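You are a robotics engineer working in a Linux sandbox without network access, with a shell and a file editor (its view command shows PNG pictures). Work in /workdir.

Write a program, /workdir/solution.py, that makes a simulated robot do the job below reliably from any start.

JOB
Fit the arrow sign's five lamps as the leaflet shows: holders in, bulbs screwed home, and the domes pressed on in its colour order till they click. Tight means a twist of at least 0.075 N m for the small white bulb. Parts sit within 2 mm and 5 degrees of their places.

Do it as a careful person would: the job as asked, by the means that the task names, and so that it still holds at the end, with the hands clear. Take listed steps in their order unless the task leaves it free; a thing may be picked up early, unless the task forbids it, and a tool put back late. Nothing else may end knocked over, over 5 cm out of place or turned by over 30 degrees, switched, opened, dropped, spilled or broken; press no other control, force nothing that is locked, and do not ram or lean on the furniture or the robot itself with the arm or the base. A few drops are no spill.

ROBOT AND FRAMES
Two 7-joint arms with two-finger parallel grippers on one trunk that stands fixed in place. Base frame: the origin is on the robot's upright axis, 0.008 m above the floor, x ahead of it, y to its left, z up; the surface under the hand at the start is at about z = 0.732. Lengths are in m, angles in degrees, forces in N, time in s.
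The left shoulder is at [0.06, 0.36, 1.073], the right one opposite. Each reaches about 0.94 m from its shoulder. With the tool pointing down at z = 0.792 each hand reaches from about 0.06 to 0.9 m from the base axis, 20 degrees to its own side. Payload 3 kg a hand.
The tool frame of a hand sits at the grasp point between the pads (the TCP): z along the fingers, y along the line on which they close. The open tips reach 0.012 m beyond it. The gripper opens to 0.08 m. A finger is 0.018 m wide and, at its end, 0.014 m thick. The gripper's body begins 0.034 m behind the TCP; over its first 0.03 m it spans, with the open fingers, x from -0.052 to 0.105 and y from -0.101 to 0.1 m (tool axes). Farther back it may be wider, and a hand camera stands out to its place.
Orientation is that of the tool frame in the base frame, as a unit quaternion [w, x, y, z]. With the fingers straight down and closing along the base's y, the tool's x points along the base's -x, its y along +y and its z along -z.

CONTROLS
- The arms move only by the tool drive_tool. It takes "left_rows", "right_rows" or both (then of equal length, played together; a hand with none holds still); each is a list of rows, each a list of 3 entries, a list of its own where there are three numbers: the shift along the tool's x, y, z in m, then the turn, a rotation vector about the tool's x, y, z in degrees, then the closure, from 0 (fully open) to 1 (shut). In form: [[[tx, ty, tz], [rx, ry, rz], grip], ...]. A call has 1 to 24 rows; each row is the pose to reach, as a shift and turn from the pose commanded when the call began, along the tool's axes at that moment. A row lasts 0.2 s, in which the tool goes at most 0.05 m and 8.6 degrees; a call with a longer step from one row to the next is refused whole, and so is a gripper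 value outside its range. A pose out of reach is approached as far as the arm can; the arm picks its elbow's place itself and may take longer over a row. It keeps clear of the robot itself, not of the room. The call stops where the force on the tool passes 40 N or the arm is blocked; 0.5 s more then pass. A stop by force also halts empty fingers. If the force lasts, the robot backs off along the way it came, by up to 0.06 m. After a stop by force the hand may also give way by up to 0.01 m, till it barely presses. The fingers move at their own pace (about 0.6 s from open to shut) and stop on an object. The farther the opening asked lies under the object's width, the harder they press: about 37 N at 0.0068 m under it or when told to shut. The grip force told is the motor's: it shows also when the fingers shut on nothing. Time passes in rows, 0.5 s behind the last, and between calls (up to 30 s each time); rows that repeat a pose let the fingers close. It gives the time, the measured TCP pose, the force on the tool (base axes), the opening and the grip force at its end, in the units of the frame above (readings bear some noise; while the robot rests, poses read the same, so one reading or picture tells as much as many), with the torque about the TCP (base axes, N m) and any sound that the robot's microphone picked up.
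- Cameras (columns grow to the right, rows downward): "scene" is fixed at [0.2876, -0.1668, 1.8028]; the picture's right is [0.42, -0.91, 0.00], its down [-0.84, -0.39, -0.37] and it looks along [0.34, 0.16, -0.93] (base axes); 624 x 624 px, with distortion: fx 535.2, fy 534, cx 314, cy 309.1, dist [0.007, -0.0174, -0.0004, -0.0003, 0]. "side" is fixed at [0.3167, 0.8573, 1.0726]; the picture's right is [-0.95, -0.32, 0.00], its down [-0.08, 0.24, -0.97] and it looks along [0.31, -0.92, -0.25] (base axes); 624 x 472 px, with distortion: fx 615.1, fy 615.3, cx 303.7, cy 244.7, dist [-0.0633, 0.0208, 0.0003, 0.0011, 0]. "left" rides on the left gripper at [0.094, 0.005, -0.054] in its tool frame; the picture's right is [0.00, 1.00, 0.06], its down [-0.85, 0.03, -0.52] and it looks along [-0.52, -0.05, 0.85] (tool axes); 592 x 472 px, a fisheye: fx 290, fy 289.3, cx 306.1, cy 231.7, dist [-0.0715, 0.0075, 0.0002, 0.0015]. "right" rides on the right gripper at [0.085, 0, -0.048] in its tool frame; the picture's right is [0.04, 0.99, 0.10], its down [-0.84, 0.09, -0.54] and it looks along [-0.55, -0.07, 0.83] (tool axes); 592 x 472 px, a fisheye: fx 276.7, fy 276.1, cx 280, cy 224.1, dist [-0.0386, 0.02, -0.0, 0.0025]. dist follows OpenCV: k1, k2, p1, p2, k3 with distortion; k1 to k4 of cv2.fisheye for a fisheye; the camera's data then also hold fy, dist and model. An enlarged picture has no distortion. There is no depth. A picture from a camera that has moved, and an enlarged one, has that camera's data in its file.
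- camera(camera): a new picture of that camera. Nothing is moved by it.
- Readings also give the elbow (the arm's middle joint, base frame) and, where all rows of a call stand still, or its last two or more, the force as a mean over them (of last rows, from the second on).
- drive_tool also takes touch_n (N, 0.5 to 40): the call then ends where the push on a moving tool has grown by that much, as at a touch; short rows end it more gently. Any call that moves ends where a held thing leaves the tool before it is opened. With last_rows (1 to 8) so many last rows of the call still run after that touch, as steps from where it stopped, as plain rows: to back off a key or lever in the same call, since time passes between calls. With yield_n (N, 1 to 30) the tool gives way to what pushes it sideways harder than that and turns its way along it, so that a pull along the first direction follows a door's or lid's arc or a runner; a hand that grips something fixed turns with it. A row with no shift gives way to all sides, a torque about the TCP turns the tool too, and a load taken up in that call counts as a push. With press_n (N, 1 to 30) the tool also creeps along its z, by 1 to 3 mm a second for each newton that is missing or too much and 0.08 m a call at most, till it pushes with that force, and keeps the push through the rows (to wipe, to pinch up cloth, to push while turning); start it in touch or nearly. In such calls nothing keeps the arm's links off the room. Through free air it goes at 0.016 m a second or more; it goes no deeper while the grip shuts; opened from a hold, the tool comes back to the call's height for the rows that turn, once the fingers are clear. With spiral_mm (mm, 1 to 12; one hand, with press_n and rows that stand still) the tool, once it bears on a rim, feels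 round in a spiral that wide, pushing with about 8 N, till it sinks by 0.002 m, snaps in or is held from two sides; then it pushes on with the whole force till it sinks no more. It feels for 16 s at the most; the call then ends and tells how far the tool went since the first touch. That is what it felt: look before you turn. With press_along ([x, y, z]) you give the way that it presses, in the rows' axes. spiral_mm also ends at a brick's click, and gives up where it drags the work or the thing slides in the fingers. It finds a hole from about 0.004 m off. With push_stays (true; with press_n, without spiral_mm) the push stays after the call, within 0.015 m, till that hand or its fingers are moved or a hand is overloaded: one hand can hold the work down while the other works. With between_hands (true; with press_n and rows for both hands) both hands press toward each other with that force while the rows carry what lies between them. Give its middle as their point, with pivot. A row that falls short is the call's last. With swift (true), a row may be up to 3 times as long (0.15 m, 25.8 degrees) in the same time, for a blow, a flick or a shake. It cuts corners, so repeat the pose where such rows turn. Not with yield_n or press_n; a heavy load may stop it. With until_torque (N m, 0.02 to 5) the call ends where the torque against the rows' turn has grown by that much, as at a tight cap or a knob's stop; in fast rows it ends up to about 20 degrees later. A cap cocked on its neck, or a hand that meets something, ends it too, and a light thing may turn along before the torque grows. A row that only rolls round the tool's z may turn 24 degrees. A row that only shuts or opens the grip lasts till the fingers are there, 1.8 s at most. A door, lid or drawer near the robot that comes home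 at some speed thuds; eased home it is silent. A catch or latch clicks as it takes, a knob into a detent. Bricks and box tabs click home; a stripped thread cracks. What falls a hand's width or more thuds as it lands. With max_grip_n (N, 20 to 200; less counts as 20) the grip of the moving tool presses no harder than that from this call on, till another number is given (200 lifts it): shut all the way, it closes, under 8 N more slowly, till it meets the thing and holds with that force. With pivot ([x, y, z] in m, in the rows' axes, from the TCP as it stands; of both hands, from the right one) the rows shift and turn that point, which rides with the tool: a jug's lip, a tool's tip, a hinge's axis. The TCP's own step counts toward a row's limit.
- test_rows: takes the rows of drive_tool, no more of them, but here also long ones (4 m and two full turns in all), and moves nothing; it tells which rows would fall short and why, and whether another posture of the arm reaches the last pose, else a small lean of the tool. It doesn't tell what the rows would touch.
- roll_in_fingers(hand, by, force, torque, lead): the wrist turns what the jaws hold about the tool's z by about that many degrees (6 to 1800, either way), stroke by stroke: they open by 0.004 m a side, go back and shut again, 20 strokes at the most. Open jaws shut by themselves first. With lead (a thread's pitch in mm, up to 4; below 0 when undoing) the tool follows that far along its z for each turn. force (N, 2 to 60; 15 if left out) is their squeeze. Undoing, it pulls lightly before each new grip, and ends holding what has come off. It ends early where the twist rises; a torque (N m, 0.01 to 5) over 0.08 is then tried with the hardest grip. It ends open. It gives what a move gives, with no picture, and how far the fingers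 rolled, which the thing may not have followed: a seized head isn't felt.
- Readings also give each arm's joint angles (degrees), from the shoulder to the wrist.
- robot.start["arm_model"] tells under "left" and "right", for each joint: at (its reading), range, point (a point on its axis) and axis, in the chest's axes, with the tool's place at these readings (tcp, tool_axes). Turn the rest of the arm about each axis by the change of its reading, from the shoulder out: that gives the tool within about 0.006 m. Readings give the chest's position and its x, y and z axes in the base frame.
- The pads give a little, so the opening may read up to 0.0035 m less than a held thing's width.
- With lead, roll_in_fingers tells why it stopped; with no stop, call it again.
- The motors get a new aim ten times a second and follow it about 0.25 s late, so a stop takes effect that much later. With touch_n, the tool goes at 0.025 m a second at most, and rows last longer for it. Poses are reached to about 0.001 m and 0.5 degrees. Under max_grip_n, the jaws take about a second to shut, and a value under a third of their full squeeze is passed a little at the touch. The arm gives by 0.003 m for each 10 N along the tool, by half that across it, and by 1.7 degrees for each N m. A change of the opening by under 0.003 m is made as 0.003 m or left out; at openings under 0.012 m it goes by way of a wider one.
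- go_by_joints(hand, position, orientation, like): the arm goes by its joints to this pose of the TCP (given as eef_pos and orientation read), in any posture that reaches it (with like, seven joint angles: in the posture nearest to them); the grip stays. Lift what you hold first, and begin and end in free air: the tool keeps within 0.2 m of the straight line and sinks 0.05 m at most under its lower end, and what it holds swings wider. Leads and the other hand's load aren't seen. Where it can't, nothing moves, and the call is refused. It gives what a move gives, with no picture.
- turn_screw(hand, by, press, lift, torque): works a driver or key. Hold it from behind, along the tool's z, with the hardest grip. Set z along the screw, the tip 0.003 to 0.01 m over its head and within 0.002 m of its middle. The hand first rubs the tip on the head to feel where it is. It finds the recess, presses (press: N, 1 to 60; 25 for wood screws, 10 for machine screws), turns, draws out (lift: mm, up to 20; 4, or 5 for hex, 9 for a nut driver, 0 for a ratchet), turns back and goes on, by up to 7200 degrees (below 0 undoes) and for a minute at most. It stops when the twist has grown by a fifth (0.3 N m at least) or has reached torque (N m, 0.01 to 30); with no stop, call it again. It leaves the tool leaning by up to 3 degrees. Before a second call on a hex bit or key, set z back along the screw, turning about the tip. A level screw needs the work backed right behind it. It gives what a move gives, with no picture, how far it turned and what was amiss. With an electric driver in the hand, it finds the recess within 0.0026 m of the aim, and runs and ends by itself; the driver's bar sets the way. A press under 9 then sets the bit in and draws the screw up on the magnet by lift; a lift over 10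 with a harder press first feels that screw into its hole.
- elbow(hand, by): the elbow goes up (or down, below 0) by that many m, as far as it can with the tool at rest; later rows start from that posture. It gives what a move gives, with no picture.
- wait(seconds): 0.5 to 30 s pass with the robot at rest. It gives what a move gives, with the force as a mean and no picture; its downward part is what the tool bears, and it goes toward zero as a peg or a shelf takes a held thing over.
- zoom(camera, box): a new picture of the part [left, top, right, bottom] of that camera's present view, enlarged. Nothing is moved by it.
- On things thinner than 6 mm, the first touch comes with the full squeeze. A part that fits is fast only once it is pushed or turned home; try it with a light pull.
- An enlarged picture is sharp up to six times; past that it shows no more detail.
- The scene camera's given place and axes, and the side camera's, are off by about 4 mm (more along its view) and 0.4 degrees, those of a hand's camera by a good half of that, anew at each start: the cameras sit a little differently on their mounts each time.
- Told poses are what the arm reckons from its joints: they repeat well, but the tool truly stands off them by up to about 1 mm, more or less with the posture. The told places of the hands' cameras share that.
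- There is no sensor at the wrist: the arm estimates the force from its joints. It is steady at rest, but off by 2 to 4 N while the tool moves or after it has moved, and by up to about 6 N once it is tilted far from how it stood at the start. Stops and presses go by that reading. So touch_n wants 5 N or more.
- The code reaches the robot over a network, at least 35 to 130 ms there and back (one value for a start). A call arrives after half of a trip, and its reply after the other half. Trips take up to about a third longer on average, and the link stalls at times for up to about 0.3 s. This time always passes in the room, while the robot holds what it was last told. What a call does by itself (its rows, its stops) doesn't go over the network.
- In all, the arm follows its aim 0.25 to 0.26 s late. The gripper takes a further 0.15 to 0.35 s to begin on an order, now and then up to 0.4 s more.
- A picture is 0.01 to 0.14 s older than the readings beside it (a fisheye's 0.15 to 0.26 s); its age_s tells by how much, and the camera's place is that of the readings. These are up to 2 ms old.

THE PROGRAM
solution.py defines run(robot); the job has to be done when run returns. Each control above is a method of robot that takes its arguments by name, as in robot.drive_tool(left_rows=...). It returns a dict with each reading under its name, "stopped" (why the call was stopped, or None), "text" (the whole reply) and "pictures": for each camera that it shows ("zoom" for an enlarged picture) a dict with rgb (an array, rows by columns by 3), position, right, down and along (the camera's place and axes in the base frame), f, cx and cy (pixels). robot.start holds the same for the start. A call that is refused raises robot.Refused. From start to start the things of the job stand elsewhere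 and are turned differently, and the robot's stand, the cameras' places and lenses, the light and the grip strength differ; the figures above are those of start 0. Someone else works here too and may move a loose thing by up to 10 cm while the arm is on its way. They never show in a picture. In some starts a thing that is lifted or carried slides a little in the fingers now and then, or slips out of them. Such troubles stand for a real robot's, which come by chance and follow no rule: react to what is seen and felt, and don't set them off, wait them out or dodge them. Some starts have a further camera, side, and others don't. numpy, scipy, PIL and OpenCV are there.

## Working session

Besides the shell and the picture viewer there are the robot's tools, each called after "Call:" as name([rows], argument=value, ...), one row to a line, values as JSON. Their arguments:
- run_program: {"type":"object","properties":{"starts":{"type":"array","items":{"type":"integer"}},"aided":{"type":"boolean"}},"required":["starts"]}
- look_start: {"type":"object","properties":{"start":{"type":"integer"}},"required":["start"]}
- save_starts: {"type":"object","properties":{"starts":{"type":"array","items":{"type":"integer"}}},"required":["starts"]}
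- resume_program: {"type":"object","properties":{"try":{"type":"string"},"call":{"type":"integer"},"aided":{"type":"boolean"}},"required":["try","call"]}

Start 0 reads:
time_s: 0.0
left_eef_pos: [0.6069, 0.2274, 1.0836]
left_orientation: [0.0, 0.0, 1.0, 0.0]
left_contact_force: [0.0, 0.0, 0.0]
left_wrist_torque: [0.0, 0.0, 0.0]
left_width: 0.08
left_finger_force: 0.0
left_joint angles: [9.0, 2.0, 4.7, 114.2, -0.2, 63.8, 13.8]
left_elbow: [0.1509, 0.3391, 1.386]
right_eef_pos: [0.5252, -0.1988, 1.0515]
right_orientation: [0.0, 0.0, 1.0, 0.0]
right_contact_force: [0.0, 0.0, 0.0]
right_wrist_torque: [0.0, 0.0, 0.0]
right_width: 0.08
right_finger_force: 0.1
right_joint angles: [12.9, -8.1, 6.0, 130.9, 1.0, 57.2, 18.4]
right_elbow: [0.094, -0.343, 1.3969]
chest position: [-0.0, -0.0001, 1.073]
chest axes: [[1.0, 0.0, 0.0], [0.0, 1.0, 0.0], [0.0, 0.0, 1.0]]
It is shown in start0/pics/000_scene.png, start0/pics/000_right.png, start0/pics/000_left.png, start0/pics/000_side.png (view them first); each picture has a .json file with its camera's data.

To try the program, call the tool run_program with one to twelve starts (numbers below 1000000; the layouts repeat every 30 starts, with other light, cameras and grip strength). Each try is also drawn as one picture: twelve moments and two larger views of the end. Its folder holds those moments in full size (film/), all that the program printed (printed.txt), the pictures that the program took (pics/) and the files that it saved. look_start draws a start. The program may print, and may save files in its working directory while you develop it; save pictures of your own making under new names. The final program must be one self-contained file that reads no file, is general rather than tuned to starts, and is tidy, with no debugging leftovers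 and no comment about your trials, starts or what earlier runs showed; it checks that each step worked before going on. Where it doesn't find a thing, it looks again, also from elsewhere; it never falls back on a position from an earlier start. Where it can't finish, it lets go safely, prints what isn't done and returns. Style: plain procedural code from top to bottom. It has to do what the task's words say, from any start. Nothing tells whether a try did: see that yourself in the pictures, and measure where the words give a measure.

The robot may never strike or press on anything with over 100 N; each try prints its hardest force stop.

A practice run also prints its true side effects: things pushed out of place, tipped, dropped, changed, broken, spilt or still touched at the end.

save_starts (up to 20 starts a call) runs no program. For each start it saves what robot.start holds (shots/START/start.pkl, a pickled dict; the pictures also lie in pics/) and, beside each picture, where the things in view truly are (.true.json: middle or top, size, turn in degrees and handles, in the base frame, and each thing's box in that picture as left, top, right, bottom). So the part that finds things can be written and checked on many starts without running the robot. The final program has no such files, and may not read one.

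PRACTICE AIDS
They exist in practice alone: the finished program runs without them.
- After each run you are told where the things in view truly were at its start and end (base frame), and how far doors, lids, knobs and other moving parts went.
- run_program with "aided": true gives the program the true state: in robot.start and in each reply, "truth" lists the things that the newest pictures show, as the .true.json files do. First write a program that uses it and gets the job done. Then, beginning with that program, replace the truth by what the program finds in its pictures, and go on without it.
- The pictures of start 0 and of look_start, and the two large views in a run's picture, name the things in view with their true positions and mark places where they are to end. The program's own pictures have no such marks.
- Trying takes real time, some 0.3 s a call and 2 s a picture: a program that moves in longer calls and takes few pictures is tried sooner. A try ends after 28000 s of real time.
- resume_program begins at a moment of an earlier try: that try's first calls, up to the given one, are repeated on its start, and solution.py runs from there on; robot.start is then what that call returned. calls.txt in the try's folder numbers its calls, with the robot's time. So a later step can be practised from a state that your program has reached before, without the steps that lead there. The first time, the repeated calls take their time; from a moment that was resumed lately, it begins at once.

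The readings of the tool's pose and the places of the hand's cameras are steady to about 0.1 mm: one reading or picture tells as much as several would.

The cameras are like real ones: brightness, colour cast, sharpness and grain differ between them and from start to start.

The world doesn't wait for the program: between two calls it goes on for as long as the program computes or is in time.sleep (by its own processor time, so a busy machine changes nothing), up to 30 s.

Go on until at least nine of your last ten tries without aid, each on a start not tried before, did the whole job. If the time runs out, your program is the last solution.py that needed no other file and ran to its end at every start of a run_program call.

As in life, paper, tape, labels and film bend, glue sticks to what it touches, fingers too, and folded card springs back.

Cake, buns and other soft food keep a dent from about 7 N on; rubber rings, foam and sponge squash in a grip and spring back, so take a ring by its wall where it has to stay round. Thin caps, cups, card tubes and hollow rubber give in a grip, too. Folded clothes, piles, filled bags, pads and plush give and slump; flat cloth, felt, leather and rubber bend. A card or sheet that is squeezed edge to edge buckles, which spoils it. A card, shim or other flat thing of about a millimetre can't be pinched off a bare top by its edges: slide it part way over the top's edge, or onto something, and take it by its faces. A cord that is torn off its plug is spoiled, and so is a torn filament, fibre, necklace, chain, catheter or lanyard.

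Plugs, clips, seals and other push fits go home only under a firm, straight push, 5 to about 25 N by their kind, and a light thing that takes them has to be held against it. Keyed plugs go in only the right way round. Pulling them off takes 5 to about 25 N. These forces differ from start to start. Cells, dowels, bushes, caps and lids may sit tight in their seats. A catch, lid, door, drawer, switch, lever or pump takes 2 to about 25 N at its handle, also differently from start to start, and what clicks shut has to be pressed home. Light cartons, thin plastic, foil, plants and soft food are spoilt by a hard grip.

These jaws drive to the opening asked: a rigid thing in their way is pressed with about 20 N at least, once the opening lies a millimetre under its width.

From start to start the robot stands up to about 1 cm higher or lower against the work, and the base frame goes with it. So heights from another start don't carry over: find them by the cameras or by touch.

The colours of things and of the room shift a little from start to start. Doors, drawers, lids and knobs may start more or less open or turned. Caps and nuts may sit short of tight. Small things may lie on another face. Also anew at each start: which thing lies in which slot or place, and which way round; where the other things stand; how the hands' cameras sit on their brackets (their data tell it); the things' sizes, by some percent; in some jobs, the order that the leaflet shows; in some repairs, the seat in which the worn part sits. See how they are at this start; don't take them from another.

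```bash
cd /workdir; ls -laR . | head -50; cat start0/pics/*.json; nproc; free -g; python3 -V
```

```text
.:
total 16
drwxr-xr-x  4 agent agent 4096 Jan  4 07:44 .
drwxr-xr-x 22 root  root  4096 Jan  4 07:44 ..
drwxr-xr-x  2 agent agent 4096 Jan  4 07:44 pics
drwxr-xr-x  3 agent agent 4096 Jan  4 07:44 start0

./pics:
total 8
drwxr-xr-x 2 agent agent 4096 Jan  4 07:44 .
drwxr-xr-x 4 agent agent 4096 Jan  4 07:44 ..

./start0:
total 12
drwxr-xr-x 3 agent agent 4096 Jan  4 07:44 .
drwxr-xr-x 4 agent agent 4096 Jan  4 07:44 ..
drwxr-xr-x 2 agent agent 4096 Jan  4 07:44 pics

./start0/pics:
total 1728
drwxr-xr-x 2 agent agent   4096 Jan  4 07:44 .
drwxr-xr-x 3 agent agent   4096 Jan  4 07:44 ..
-rw-r--r-- 1 agent agent    275 Jan  1  1970 000_left.json
-rw-r--r-- 1 agent agent 453679 Jan  1  1970 000_left.png
-rw-r--r-- 1 agent agent    273 Jan  1  1970 000_right.json
-rw-r--r-- 1 agent agent 364542 Jan  1  1970 000_right.png
-rw-r--r-- 1 agent agent    277 Jan  1  1970 000_scene.json
-rw-r--r-- 1 agent agent 476076 Jan  1  1970 000_scene.png
-rw-r--r-- 1 agent agent    276 Jan  1  1970 000_side.json
-rw-r--r-- 1 agent agent 445564 Jan  1  1970 000_side.png
{"position": [0.5129, 0.2321, 1.1376], "right": [-0.0021, 0.9983, -0.0587], "down": [0.8549, 0.0322, 0.5178], "along": [0.5187, -0.049, -0.8535], "f": 290.0, "cx": 306.1, "cy": 231.7, "fy": 289.3, "dist": [-0.0715, 0.0075, 0.0002, 0.0015], "model": "fisheye", "age_s": 0.235}{"position": [0.4407, -0.1979, 1.0994], "right": [-0.0407, 0.9936, -0.1056], "down": [0.8361, 0.0918, 0.5409], "along": [0.5471, -0.0663, -0.8345], "f": 276.7, "cx": 280.0, "cy": 224.1, "fy": 276.1, "dist": [-0.0386, 0.02, -0.0, 0.0025], "model": "fisheye", "age_s": 0.217}{"position": [0.2876, -0.1668, 1.8028], "right": [0.4227, -0.9063, 0.0], "down":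 [-0.842, -0.3927, -0.3699], "along": [0.3352, 0.1563, -0.9291], "f": 535.2, "cx": 314.0, "cy": 309.1, "fy": 534.0, "dist": [0.007, -0.0174, -0.0004, -0.0003, 0], "model": "radial", "age_s": 0.017}{"position": [0.3167, 0.8573, 1.0726], "right": [-0.9468, -0.3219, 0.0], "down": [-0.0809, 0.238, -0.9679], "along": [0.3115, -0.9164, -0.2514], "f": 615.1, "cx": 303.7, "cy": 244.7, "fy": 615.3, "dist": [-0.0633, 0.0208, 0.0003, 0.0011, 0], "model": "radial", "age_s": 0.037}2
               total        used        free      shared  buff/cache   available
Mem:               3           0           3           0           0           3
Swap:              0           0           0
Python 3.13.15
```

View /workdir/start0/pics/000_scene.png

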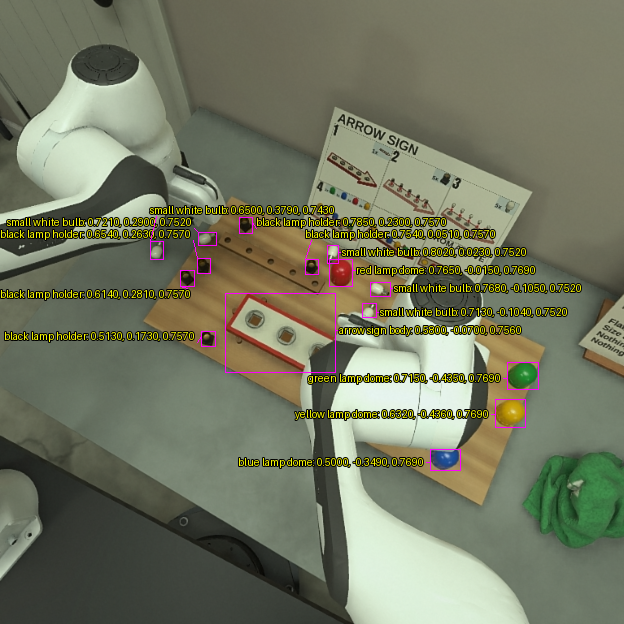

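View /workdir/start0/pics/000_right.png

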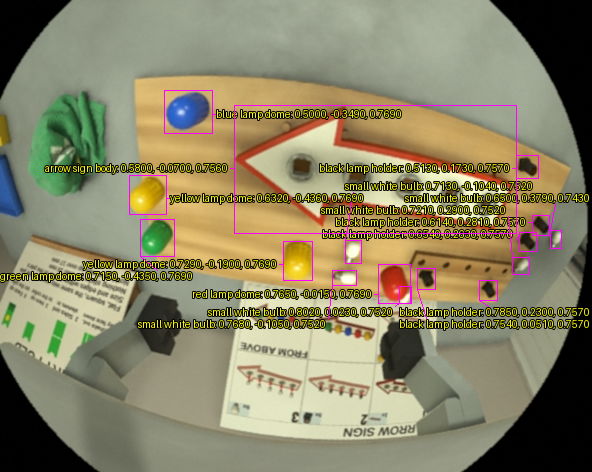

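View /workdir/start0/pics/000_left.png

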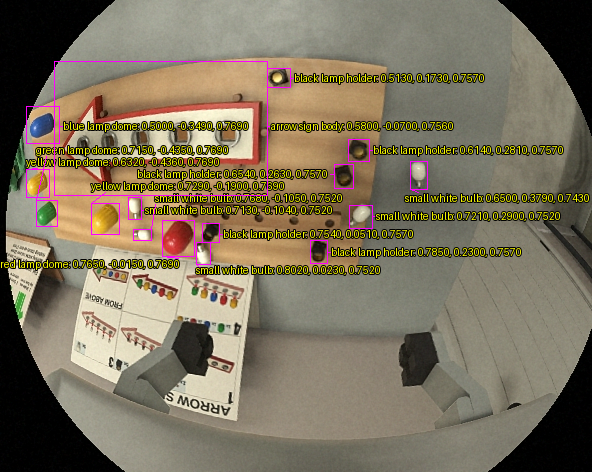

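View /workdir/start0/pics/000_side.png

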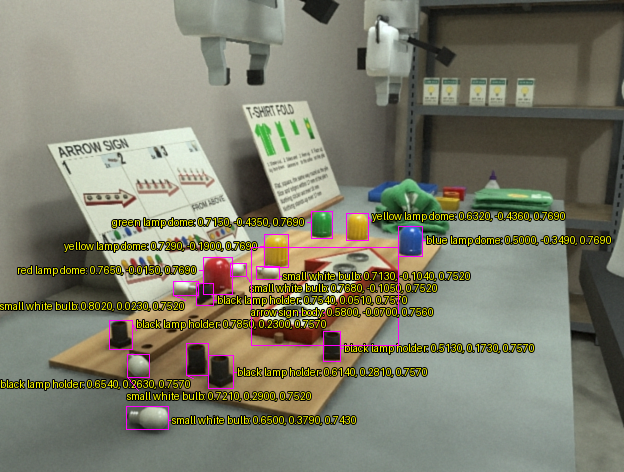

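Call:
save_starts(starts=[0,1,2,3,4,5,6,7,8,9,10,11,12,13,14,15,16,17,18,19])

```text
shots/0: start.pkl, pics/000_scene.true.json, pics/000_right.true.json, pics/000_left.true.json, pics/000_side.true.json
shots/1: start.pkl, pics/000_scene.true.json, pics/000_right.true.json, pics/000_left.true.json, pics/000_side.true.json
shots/2: start.pkl, pics/000_scene.true.json, pics/000_right.true.json, pics/000_left.true.json, pics/000_side.true.json
shots/3: start.pkl, pics/000_scene.true.json, pics/000_right.true.json, pics/000_left.true.json, pics/000_side.true.json
shots/4: start.pkl, pics/000_scene.true.json, pics/000_right.true.json, pics/000_left.true.json, pics/000_side.true.json
shots/5: start.pkl, pics/000_scene.true.json, pics/000_right.true.json, pics/000_left.true.json, pics/000_side.true.json
shots/6: start.pkl, pics/000_scene.true.json, pics/000_right.true.json, pics/000_left.true.json, pics/000_side.true.json
shots/7: start.pkl, pics/000_scene.true.json, pics/000_right.true.json, pics/000_left.true.json, pics/000_side.true.json
shots/8: start.pkl, pics/000_scene.true.json, pics/000_right.true.json, pics/000_left.true.json, pics/000_side.true.json
shots/9: start.pkl, pics/000_scene.true.json, pics/000_right.true.json, pics/000_left.true.json, pics/000_side.true.json
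shots/10: start.pkl, pics/000_scene.true.json, pics/000_right.true.json, pics/000_left.true.json, pics/000_side.true.json
shots/11: start.pkl, pics/000_scene.true.json, pics/000_right.true.json, pics/000_left.true.json, pics/000_side.true.json
shots/12: start.pkl, pics/000_scene.true.json, pics/000_right.true.json, pics/000_left.true.json, pics/000_side.true.json
shots/13: start.pkl, pics/000_scene.true.json, pics/000_right.true.json, pics/000_left.true.json, pics/000_side.true.json
shots/14: start.pkl, pics/000_scene.true.json, pics/000_right.true.json, pics/000_left.true.json, pics/000_side.true.json
shots/15: start.pkl, pics/000_scene.true.json, pics/000_right.true.json, pics/000_left.true.json, pics/000_side.true.json
shots/16: start.pkl, pics/000_scene.true.json, pics/000_right.true.json, pics/000_left.true.json, pics/000_side.true.json
shots/17: start.pkl, pics/000_scene.true.json, pics/000_right.true.json, pics/000_left.true.json, pics/000_side.true.json
shots/18: start.pkl, pics/000_scene.true.json, pics/000_right.true.json, pics/000_left.true.json, pics/000_side.true.json
shots/19: start.pkl, pics/000_scene.true.json, pics/000_right.true.json, pics/000_left.true.json, pics/000_side.true.json
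```

```bash
cd /workdir; ls -R shots | head -40; cat shots/0/pics/*scene*.true.json; pip list 2>/dev/null
```

```text
shots:
0
1
10
11
12
13
14
15
16
17
18
19
2
3
4
5
6
7
8
9

shots/0:
pics
start.pkl

shots/0/pics:
000_left.json
000_left.png
000_left.true.json
000_right.json
000_right.png
000_right.true.json
000_scene.json
000_scene.png
000_scene.true.json
000_side.json
000_side.png
000_side.true.json

{"time_s": 0.0, "things": [{"name": "black lamp holder", "centre": [0.614, 0.281, 0.757], "size": [0.022, 0.022, 0.031], "yaw": 161.0, "tilt": 0, "foot_top_z": [0.741, 0.772], "box": [180, 270, 194, 286]}, {"name": "black lamp holder", "centre": [0.513, 0.173, 0.757], "size": [0.022, 0.022, 0.031], "yaw": 106.0, "tilt": 0, "foot_top_z": [0.741, 0.772], "box": [201, 331, 215, 346]}, {"name": "black lamp holder", "centre": [0.654, 0.263, 0.757], "size": [0.022, 0.022, 0.031], "yaw": 21.0, "tilt": 0, "foot_top_z": [0.741, 0.772], "box": [197, 258, 210, 273]}, {"name": "black lamp holder", "centre": [0.785, 0.23, 0.757], "size": [0.022, 0.022, 0.031], "yaw": 162.0, "tilt": 0, "foot_top_z": [0.741, 0.772], "box": [239, 217, 252, 233]}, {"name": "black lamp holder", "centre": [0.754, 0.051, 0.757], "size": [0.022, 0.022, 0.031], "yaw": -13.0, "tilt": 0, "foot_top_z": [0.741, 0.772], "box": [305, 259, 318, 274]}, {"name": "small white bulb", "centre": [0.721, 0.29, 0.752], "size": [0.022, 0.022, 0.042], "yaw": 54.0, "tilt": 90, "foot_top_z": [0.739, 0.765], "box": [198, 232, 216, 245]}, {"name": "yellow lamp dome", "centre": [0.729, -0.19, 0.769], "size": [0.047, 0.047, 0.056], "yaw": 23.0, "tilt": 0, "foot_top_z": [0.741, 0.797]}, {"name": "small white bulb", "centre": [0.65, 0.379, 0.743], "size": [0.022, 0.022, 0.042], "yaw": 101.0, "tilt": 90, "foot_top_z": [0.73, 0.757], "box":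 [150, 241, 163, 259]}, {"name": "red lamp dome", "centre": [0.765, -0.015, 0.769], "size": [0.047, 0.047, 0.056], "yaw": 168.0, "tilt": 0, "foot_top_z": [0.741, 0.797], "box": [329, 259, 352, 286]}, {"name": "small white bulb", "centre": [0.802, 0.023, 0.752], "size": [0.022, 0.022, 0.042], "yaw": -83.0, "tilt": 90, "foot_top_z": [0.739, 0.765], "box": [327, 245, 338, 263]}, {"name": "blue lamp dome", "centre": [0.5, -0.349, 0.769], "size": [0.047, 0.047, 0.056], "yaw": -36.0, "tilt": 0, "foot_top_z": [0.741, 0.797], "box": [430, 449, 460, 470]}, {"name": "small white bulb", "centre": [0.713, -0.104, 0.752], "size": [0.022, 0.022, 0.042], "yaw": -96.0, "tilt": 90, "foot_top_z": [0.739, 0.765], "box": [362, 303, 376, 317]}, {"name": "yellow lamp dome", "centre": [0.632, -0.436, 0.769], "size": [0.047, 0.047, 0.056], "yaw": -12.0, "tilt": 0, "foot_top_z": [0.741, 0.797], "box": [495, 399, 525, 427]}, {"name": "small white bulb", "centre": [0.768, -0.105, 0.752], "size": [0.022, 0.022, 0.042], "yaw": -2.0, "tilt": 90, "foot_top_z": [0.739, 0.765], "box": [370, 282, 390, 296]}, {"name": "green lamp dome", "centre": [0.715, -0.435, 0.769], "size": [0.047, 0.047, 0.056], "yaw": -36.0, "tilt": 0, "foot_top_z": [0.741, 0.797], "box": [507, 362, 538, 389]}, {"name": "arrow sign body", "centre": [0.58, -0.07, 0.756], "size": [0.433, 0.173, 0.029], "yaw": -93.0, "tilt": 0, "foot_top_z": [0.741, 0.77], "box": [225, 293, 335, 372]}]}
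```

```bash
cd /workdir; python3 -c "
import pickle, numpy as np, cv2, scipy
print(cv2.__version__, np.__version__, scipy.__version__)
s=pickle.load(open('shots/0/start.pkl','rb'))
for k,v in s.items():
    if k=='pictures':
        for c,p in v.items():
            print(c,{a:(b.shape if a=='rgb' else b) for a,b in p.items()})
    else: print(k,':',v)
"; python3 -c "import torch" ; python3 -c "import sklearn"; python3 -c "import matplotlib"; python3 -c "import numba"; which gcc g++ cc
```

```text
4.12.0 2.3.5 1.16.1
stopped : None
text : time_s: 0.0
left_eef_pos: [0.6069, 0.2274, 1.0836]
left_orientation: [0.0, 0.0, 1.0, 0.0]
left_contact_force: [0.0, 0.0, 0.0]
left_wrist_torque: [0.0, 0.0, 0.0]
left_width: 0.08
left_finger_force: 0.0
left_joint angles: [9.0, 2.0, 4.7, 114.2, -0.2, 63.8, 13.8]
left_elbow: [0.1509, 0.3391, 1.386]
right_eef_pos: [0.5252, -0.1988, 1.0515]
right_orientation: [0.0, 0.0, 1.0, 0.0]
right_contact_force: [0.0, 0.0, 0.0]
right_wrist_torque: [0.0, 0.0, 0.0]
right_width: 0.08
right_finger_force: 0.1
right_joint angles: [12.9, -8.1, 6.0, 130.9, 1.0, 57.2, 18.4]
right_elbow: [0.094, -0.343, 1.3969]
chest position: [-0.0, -0.0001, 1.073]
chest axes: [[1.0, 0.0, 0.0], [0.0, 1.0, 0.0], [0.0, 0.0, 1.0]]
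time_s : 0.0
left_eef_pos : [0.6069, 0.2274, 1.0836]
left_orientation : [0.0, 0.0, 1.0, 0.0]
left_contact_force : [0.0, 0.0, 0.0]
left_wrist_torque : [0.0, 0.0, 0.0]
left_width : 0.08
left_finger_force : 0.0
left_joint angles : [9.0, 2.0, 4.7, 114.2, -0.2, 63.8, 13.8]
left_elbow : [0.1509, 0.3391, 1.386]
right_eef_pos : [0.5252, -0.1988, 1.0515]
right_orientation : [0.0, 0.0, 1.0, 0.0]
right_contact_force : [0.0, 0.0, 0.0]
right_wrist_torque : [0.0, 0.0, 0.0]
right_width : 0.08
right_finger_force : 0.1
right_joint angles : [12.9, -8.1, 6.0, 130.9, 1.0, 57.2, 18.4]
right_elbow : [0.094, -0.343, 1.3969]
chest position : [-0.0, -0.0001, 1.073]
chest axes : [[1.0, 0.0, 0.0], [0.0, 1.0, 0.0], [0.0, 0.0, 1.0]]
scene {'position': array([ 0.2876, -0.1668,  1.8028]), 'right': array([ 0.4227, -0.9063,  0.    ]), 'down': array([-0.842 , -0.3927, -0.3699]), 'along': array([ 0.3352,  0.1563, -0.9291]), 'f': 535.2, 'cx': 314.0, 'cy': 309.1, 'fy': 534.0, 'dist': array([ 0.007 , -0.0174, -0.0004, -0.0003,  0.    ]), 'model': 'radial', 'age_s': 0.017, 'rgb': (624, 624, 3)}
right {'position': array([ 0.4407, -0.1979,  1.0994]), 'right': array([-0.0407,  0.9936, -0.1056]), 'down': array([0.8361, 0.0918, 0.5409]), 'along': array([ 0.5471, -0.0663, -0.8345]), 'f': 276.7, 'cx': 280.0, 'cy': 224.1, 'fy': 276.1, 'dist': array([-0.0386,  0.02  , -0.    ,  0.0025]), 'model': 'fisheye', 'age_s': 0.217, 'rgb': (472, 592, 3)}
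left {'position': array([0.5129, 0.2321, 1.1376]), 'right': array([-0.0021,  0.9983, -0.0587]), 'down': array([0.8549, 0.0322, 0.5178]), 'along': array([ 0.5187, -0.049 , -0.8535]), 'f': 290.0, 'cx': 306.1, 'cy': 231.7, 'fy': 289.3, 'dist': array([-0.0715,  0.0075,  0.0002,  0.0015]), 'model': 'fisheye', 'age_s': 0.235, 'rgb': (472, 592, 3)}
side {'position': array([0.3167, 0.8573, 1.0726]), 'right': array([-0.9468, -0.3219,  0.    ]), 'down': array([-0.0809,  0.238 , -0.9679]), 'along': array([ 0.3115, -0.9164, -0.2514]), 'f': 615.1, 'cx': 303.7, 'cy': 244.7, 'fy': 615.3, 'dist': array([-0.0633,  0.0208,  0.0003,  0.0011,  0.    ]), 'model': 'radial', 'age_s': 0.037, 'rgb': (472, 624, 3)}
arm_model : {'left': {'at': [8.98, 2.02, 4.74, 114.16, -0.22, 63.82, 13.79], 'range': [[-164.0, 164.0], [-99.0, 99.0], [-164.0, 164.0], [6.0, 174.0], [-164.0, 164.0], [-33.0, 179.0], [-209.0, 119.0]], 'point': [[0.06, 0.36, 0.0], [0.06, 0.36, 0.0], [0.071, 0.3583, 0.3158], [0.1511, 0.3387, 0.3129], [0.5212, 0.2481, 0.2176], [0.5212, 0.2481, 0.2176], [0.6067, 0.2271, 0.1106]], 'axis': [[0.0, 0.0, -1.0], [0.156, 0.9877, 0.0], [-0.0349, 0.0055, -0.9994], [0.2371, 0.9715, -0.0029], [-0.8716, 0.2141, 0.4411], [0.2387, 0.9711, 0.0005], [-0.0002, -0.0004, 1.0]], 'slides': [False, False, False, False, False, False, False], 'tcp': [0.6067, 0.2272, 0.0106], 'tool_axes': [[-1.0, 0.0003, -0.0002], [0.0003, 1.0, 0.0004], [0.0002, 0.0004, -1.0]]}, 'right': {'at': [12.93, -8.1, 6.03, 130.9, 0.97, 57.21, 18.41], 'range': [[-164.0, 164.0], [-99.0, 99.0], [-164.0, 164.0], [6.0, 174.0], [-164.0, 164.0], [-33.0, 179.0], [-209.0, 119.0]], 'point': [[0.06, -0.36, 0.0], [0.06, -0.36, 0.0], [0.0166, -0.37, 0.3128], [0.0938, -0.3433, 0.3244], [0.442, -0.2263, 0.1855], [0.442, -0.2263, 0.1855], [0.5255, -0.1987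, 0.0784]], 'axis': [[0.0, 0.0, 1.0], [-0.2238, 0.9746, 0.0], [-0.1374, -0.0315, 0.99], [-0.3239, 0.946, -0.0148], [0.7975, 0.2645, -0.5423], [-0.3152, 0.949, -0.0006], [-0.0007, -0.0009, -1.0]], 'slides': [False, False, False, False, False, False, False], 'tcp': [0.5254, -0.1987, -0.0216], 'tool_axes': [[-1.0, 0.0007, 0.0007], [0.0006, 1.0, -0.0009], [-0.0007, -0.0009, -1.0]]}}Traceback (most recent call last):
  File "<string>", line 1, in <module>
    import torch
ModuleNotFoundError: No module named 'torch'
Traceback (most recent call last):
  File "<string>", line 1, in <module>
    import sklearn
ModuleNotFoundError: No module named 'sklearn'
Traceback (most recent call last):
  File "<string>", line 1, in <module>
    import matplotlib
ModuleNotFoundError: No module named 'matplotlib'
Traceback (most recent call last):
  File "<string>", line 1, in <module>
    import numba
ModuleNotFoundError: No module named 'numba'
which: no gcc in (/usr/local/sbin:/usr/local/bin:/usr/sbin:/usr/bin:/sbin:/bin)
which: no g++ in (/usr/local/sbin:/usr/local/bin:/usr/sbin:/usr/bin:/sbin:/bin)
which: no cc in (/usr/local/sbin:/usr/local/bin:/usr/sbin:/usr/bin:/sbin:/bin)
```

Call:
save_starts(starts=[20,21,22,23,24,25,26,27,28,29])

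```text
shots/20: start.pkl, pics/000_scene.true.json, pics/000_right.true.json, pics/000_left.true.json, pics/000_side.true.json
shots/21: start.pkl, pics/000_scene.true.json, pics/000_right.true.json, pics/000_left.true.json, pics/000_side.true.json
shots/22: start.pkl, pics/000_scene.true.json, pics/000_right.true.json, pics/000_left.true.json, pics/000_side.true.json
shots/23: start.pkl, pics/000_scene.true.json, pics/000_right.true.json, pics/000_left.true.json, pics/000_side.true.json
shots/24: start.pkl, pics/000_scene.true.json, pics/000_right.true.json, pics/000_left.true.json, pics/000_side.true.json
shots/25: start.pkl, pics/000_scene.true.json, pics/000_right.true.json, pics/000_left.true.json, pics/000_side.true.json
shots/26: start.pkl, pics/000_scene.true.json, pics/000_right.true.json, pics/000_left.true.json, pics/000_side.true.json
shots/27: start.pkl, pics/000_scene.true.json, pics/000_right.true.json, pics/000_left.true.json, pics/000_side.true.json
shots/28: start.pkl, pics/000_scene.true.json, pics/000_right.true.json, pics/000_left.true.json, pics/000_side.true.json
shots/29: start.pkl, pics/000_scene.true.json, pics/000_right.true.json, pics/000_left.true.json, pics/000_side.true.json
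```

Call:
look_start(start=1)

```text
time_s: 0.0
left_eef_pos: [0.5355, 0.2661, 1.0414]
left_orientation: [0.0, 0.001, 1.0, 0.0]
left_contact_force: [0.0, 0.0, 0.0]
left_wrist_torque: [0.0, 0.0, 0.0]
left_width: 0.08
left_finger_force: 0.0
left_joint angles: [6.1, -8.8, 5.0, 133.3, 0.9, 55.5, 10.3]
left_elbow: [0.0919, 0.3492, 1.3978]
right_eef_pos: [0.5244, -0.2486, 1.0785]
right_orientation: [0.0, 0.0, 1.0, 0.001]
right_contact_force: [0.0, 0.0, 0.0]
right_wrist_torque: [0.0, 0.0, 0.0]
right_width: 0.08
right_finger_force: 0.2
right_joint angles: [6.2, -12.3, 6.9, 131.2, 1.7, 61.0, 12.1]
right_elbow: [0.0711, -0.3489, 1.399]
chest position: [-0.0001, -0.0002, 1.073]
chest axes: [[1.0, -0.0004, 0.0], [0.0004, 1.0, 0.0], [0.0, 0.0, 1.0]]
pictures: runs/003_start1/pics/000_scene.png, runs/003_start1/pics/000_right.png, runs/003_start1/pics/000_left.png, runs/003_start1/pics/000_side.png
```

```bash
cd /workdir; mkdir -p tmp; cat > sheet.py <<'E'
import sys, cv2, numpy as np
def sheet(files, out, cols=3, scale=1.0, labels=None):
    ims=[cv2.imread(f) if isinstance(f,str) else f for f in files]
    ims=[cv2.resize(i,None,fx=scale,fy=scale,interpolation=cv2.INTER_AREA if scale<1 else cv2.INTER_CUBIC) for i in ims]
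    h=max(i.shape[0] for i in ims); w=max(i.shape[1] for i in ims)
    rows=(len(ims)+cols-1)//cols
    S=np.zeros((rows*h,cols*w,3),np.uint8)
    for k,i in enumerate(ims):
        r,c=divmod(k,cols); S[r*h:r*h+i.shape[0],c*w:c*w+i.shape[1]]=i
        t=labels[k] if labels else (files[k][-28:] if isinstance(files[k],str) else str(k))
        cv2.putText(S,t,(c*w+3,r*h+14),0,0.45,(0,255,255),1)
    cv2.imwrite(out,S)
if __name__=='__main__':
    sheet(sys.argv[4:],sys.argv[1],int(sys.argv[2]),float(sys.argv[3]))
E
python3 sheet.py tmp/a.png 4 0.75 shots/{1..12}/pics/000_scene.png
python3 - <<'E'
import json,glob,pickle
for s in range(30):
    th={}
    for f in glob.glob(f'/workdir/shots/{s}/pics/*.true.json'):
        for t in json.load(open(f))['things']:
            th[(t['name'],tuple(t['centre']))]=t
    st=pickle.load(open(f'/workdir/shots/{s}/start.pkl','rb'))
    print('==',s,list(st['pictures']),st['pictures']['scene']['position'],len(th))
    for n in ['arrow','holder','bulb','dome']:
        L=[t for t in th.values() if n in t['name']]
        print('  ',n,L[0]['size'],L[0]['foot_top_z'],' '.join(f"{t['name'][0] if n=='dome' else ''}({t['centre'][0]:.2f},{t['centre'][1]:.2f}|{t['yaw']:.0f}|{t['tilt']})" if n=='arrow' else f"{t['name'][0] if n=='dome' else ''}({t['centre'][0]:.2f},{t['centre'][1]:.2f}|{t['tilt']})" for t in L))
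    print('   other',set(t['name'] for t in th.values() if not any(n in t['name'] for n in ['arrow','holder','bulb','dome'])))
E
```

```text
== 0 ['scene', 'right', 'left', 'side'] [ 0.2876 -0.1668  1.8028] 16
   arrow [0.433, 0.173, 0.029] [0.741, 0.77] (0.58,-0.07|-93|0)
   holder [0.022, 0.022, 0.031] [0.741, 0.772] (0.61,0.28|0) (0.51,0.17|0) (0.65,0.26|0) (0.79,0.23|0) (0.75,0.05|0)
   bulb [0.022, 0.022, 0.042] [0.739, 0.765] (0.72,0.29|90) (0.65,0.38|90) (0.80,0.02|90) (0.71,-0.10|90) (0.77,-0.10|90)
   dome [0.047, 0.047, 0.056] [0.741, 0.797] y(0.73,-0.19|0) r(0.77,-0.01|0) b(0.50,-0.35|0) y(0.63,-0.44|0) g(0.71,-0.43|0)
   other set()
== 1 ['scene', 'right', 'left', 'side'] [ 0.4287 -0.2363  1.8376] 16
   arrow [0.431, 0.173, 0.028] [0.74, 0.768] (0.64,-0.07|-96|0)
   holder [0.022, 0.022, 0.03] [0.74, 0.77] (0.59,0.27|0) (0.51,0.05|91) (0.85,0.19|0) (0.81,0.29|0) (0.79,-0.26|0)
   bulb [0.022, 0.022, 0.042] [0.726, 0.756] (0.78,0.32|90) (0.84,0.23|90) (0.83,0.04|90) (0.78,-0.13|90) (0.79,-0.18|90)
   dome [0.047, 0.047, 0.056] [0.74, 0.796] y(0.82,-0.08|0) r(0.69,-0.52|0) b(0.73,-0.29|0) y(0.56,-0.46|18) g(0.72,-0.36|0)
   other set()
== 2 ['scene', 'right', 'left', 'side'] [0.2951 0.3923 2.128 ] 16
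   arrow [0.425, 0.17, 0.028] [0.752, 0.78] (0.59,-0.05|-96|0)
   holder [0.021, 0.021, 0.03] [0.752, 0.782] (0.53,0.32|0) (0.46,-0.05|0) (0.68,0.35|0) (0.83,0.18|0) (0.70,-0.24|0)
   bulb [0.021, 0.021, 0.042] [0.735, 0.781] (0.83,0.32|58) (0.73,0.37|90) (0.78,-0.02|90) (0.78,0.07|90) (0.78,-0.13|90)
   dome [0.046, 0.046, 0.055] [0.752, 0.807] y(0.73,-0.09|0) r(0.43,-0.33|0) g(0.63,-0.46|12) y(0.56,-0.40|0) b(0.77,-0.24|0)
   other set()
== 3 ['scene', 'right', 'left', 'side'] [ 0.5493 -0.1877  1.8441] 16
   arrow [0.423, 0.169, 0.028] [0.746, 0.774] (0.62,-0.16|-89|0)
   holder [0.021, 0.021, 0.03] [0.738, 0.767] (0.61,0.25|0) (0.50,-0.20|0) (0.68,0.20|0) (0.69,0.13|0) (0.83,-0.07|0)
   bulb [0.021, 0.021, 0.041] [0.744, 0.77] (0.80,0.18|90) (0.82,0.12|90) (0.82,-0.03|90) (0.76,-0.16|90) (0.78,0.06|90)
   dome [0.046, 0.046, 0.055] [0.746, 0.801] y(0.77,-0.36|0) r(0.75,-0.52|0) b(0.81,-0.27|0) y(0.52,-0.44|0) g(0.72,-0.47|0)
   other set()
== 4 ['scene', 'right', 'left', 'side'] [ 0.2443 -0.2991  2.1387] 16
   arrow [0.411, 0.164, 0.027] [0.748, 0.775] (0.59,-0.03|-86|0)
   holder [0.021, 0.021, 0.029] [0.748, 0.777] (0.57,0.24|0) (0.45,0.14|0) (0.73,0.38|0) (0.61,0.24|0) (0.79,0.18|0)
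   bulb [0.021, 0.021, 0.04] [0.745, 0.77] (0.78,0.31|90) (0.73,0.33|90) (0.74,0.18|90) (0.78,0.12|90) (0.78,-0.07|90)
   dome [0.045, 0.045, 0.053] [0.748, 0.801] y(0.77,-0.20|0) r(0.73,-0.40|20) g(0.59,-0.37|0) y(0.56,-0.44|0) b(0.77,-0.13|0)
   other set()
== 5 ['scene', 'right', 'left', 'side'] [ 0.4298 -0.0935  1.8296] 16
   arrow [0.412, 0.165, 0.027] [0.758, 0.785] (0.63,-0.05|-85|0)
   holder [0.021, 0.021, 0.029] [0.758, 0.787] (0.61,0.26|0) (0.48,0.21|0) (0.71,0.20|0) (0.73,0.37|91) (0.83,-0.17|0)
   bulb [0.021, 0.021, 0.04] [0.747, 0.772] (0.69,0.34|90) (0.83,0.23|72) (0.78,0.12|90) (0.83,0.05|90) (0.76,-0.05|90)
   dome [0.045, 0.045, 0.053] [0.758, 0.812] y(0.78,-0.34|0) r(0.62,-0.43|14) b(0.83,-0.22|0) y(0.81,-0.11|0) g(0.53,-0.40|13)
   other set()
== 6 ['scene', 'right', 'left', 'side'] [ 0.3541 -0.2467  1.7965] 16
   arrow [0.414, 0.165, 0.027] [0.742, 0.769] (0.63,-0.01|-84|0)
   holder [0.021, 0.021, 0.029] [0.742, 0.771] (0.54,0.29|0) (0.53,0.33|0) (0.79,0.37|0) (0.79,0.29|0) (0.76,0.02|0)
   bulb [0.021, 0.021, 0.04] [0.739, 0.765] (0.77,0.34|90) (0.62,0.37|101) (0.83,0.10|90) (0.82,-0.05|90) (0.83,-0.15|90)
   dome [0.045, 0.045, 0.054] [0.742, 0.795] y(0.84,-0.30|0) r(0.83,-0.21|0) b(0.77,-0.08|0) y(0.64,-0.43|0) g(0.57,-0.35|0)
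   other set()
== 7 ['scene', 'right', 'left', 'side'] [ 0.308  -0.4668  2.0932] 16
   arrow [0.432, 0.173, 0.028] [0.746, 0.775] (0.64,-0.05|-84|0)
   holder [0.022, 0.022, 0.03] [0.746, 0.777] (0.51,0.29|0) (0.47,0.12|91) (0.78,0.27|0) (0.82,0.21|0) (0.76,0.01|0)
   bulb [0.022, 0.022, 0.042] [0.744, 0.77] (0.71,0.24|90) (0.75,0.34|90) (0.71,0.17|90) (0.78,-0.16|90) (0.83,0.02|90)
   dome [0.047, 0.047, 0.056] [0.746, 0.802] y(0.57,-0.33|0) r(0.83,-0.19|0) b(0.78,-0.05|0) y(0.72,-0.42|0) g(0.75,-0.32|0)
   other set()
== 8 ['scene', 'right', 'left', 'side'] [ 0.433  -0.3129  1.7411] 16
   arrow [0.421, 0.169, 0.028] [0.746, 0.773] (0.61,-0.08|-95|0)
   holder [0.021, 0.021, 0.03] [0.746, 0.775] (0.65,0.22|0) (0.64,0.28|0) (0.73,0.16|0) (0.87,0.16|0) (0.77,-0.05|0)
   bulb [0.021, 0.021, 0.041] [0.743, 0.769] (0.83,0.17|90) (0.72,0.22|90) (0.79,-0.12|90) (0.81,-0.24|90) (0.80,0.10|90)
   dome [0.046, 0.046, 0.055] [0.746, 0.8] y(0.74,-0.32|0) r(0.62,-0.35|0) b(0.75,-0.20|0) y(0.61,-0.44|0) g(0.50,-0.40|0)
   other set()
== 9 ['scene', 'right', 'left', 'side'] [ 0.2141 -0.3633  2.1743] 16
   arrow [0.407, 0.163, 0.027] [0.753, 0.78] (0.59,-0.09|-87|0)
   holder [0.02, 0.02, 0.029] [0.745, 0.773] (0.42,0.24|0) (0.61,0.19|0) (0.64,0.16|0) (0.66,0.25|0) (0.75,-0.07|0)
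   bulb [0.02, 0.02, 0.04] [0.75, 0.775] (0.75,0.18|90) (0.80,0.20|90) (0.71,-0.06|90) (0.79,-0.10|90) (0.75,-0.03|90)
   dome [0.044, 0.044, 0.053] [0.753, 0.806] y(0.79,-0.19|0) r(0.57,-0.49|0) g(0.53,-0.43|0) y(0.73,-0.41|0) b(0.78,0.10|0)
   other set()
== 10 ['scene', 'right', 'left', 'side'] [0.6301 0.3409 1.7993] 16
   arrow [0.432, 0.173, 0.028] [0.756, 0.784] (0.64,-0.01|-84|0)
   holder [0.022, 0.022, 0.03] [0.756, 0.786] (0.50,0.33|0) (0.50,0.21|0) (0.78,0.34|0) (0.80,0.25|0) (0.76,0.04|0)
   bulb [0.022, 0.022, 0.042] [0.753, 0.779] (0.69,0.33|90) (0.81,0.37|90) (0.79,0.08|90) (0.81,-0.00|90) (0.85,-0.08|90)
   dome [0.047, 0.047, 0.056] [0.756, 0.812] y(0.77,-0.10|0) r(0.78,-0.34|0) b(0.56,-0.27|0) y(0.68,-0.29|0) g(0.79,-0.19|0)
   other set()
== 11 ['scene', 'right', 'left', 'side'] [ 0.9095 -0.1117  2.1515] 16Traceback (most recent call last):
  File "<stdin>", line 11, in <module>
IndexError: list index out of range
```

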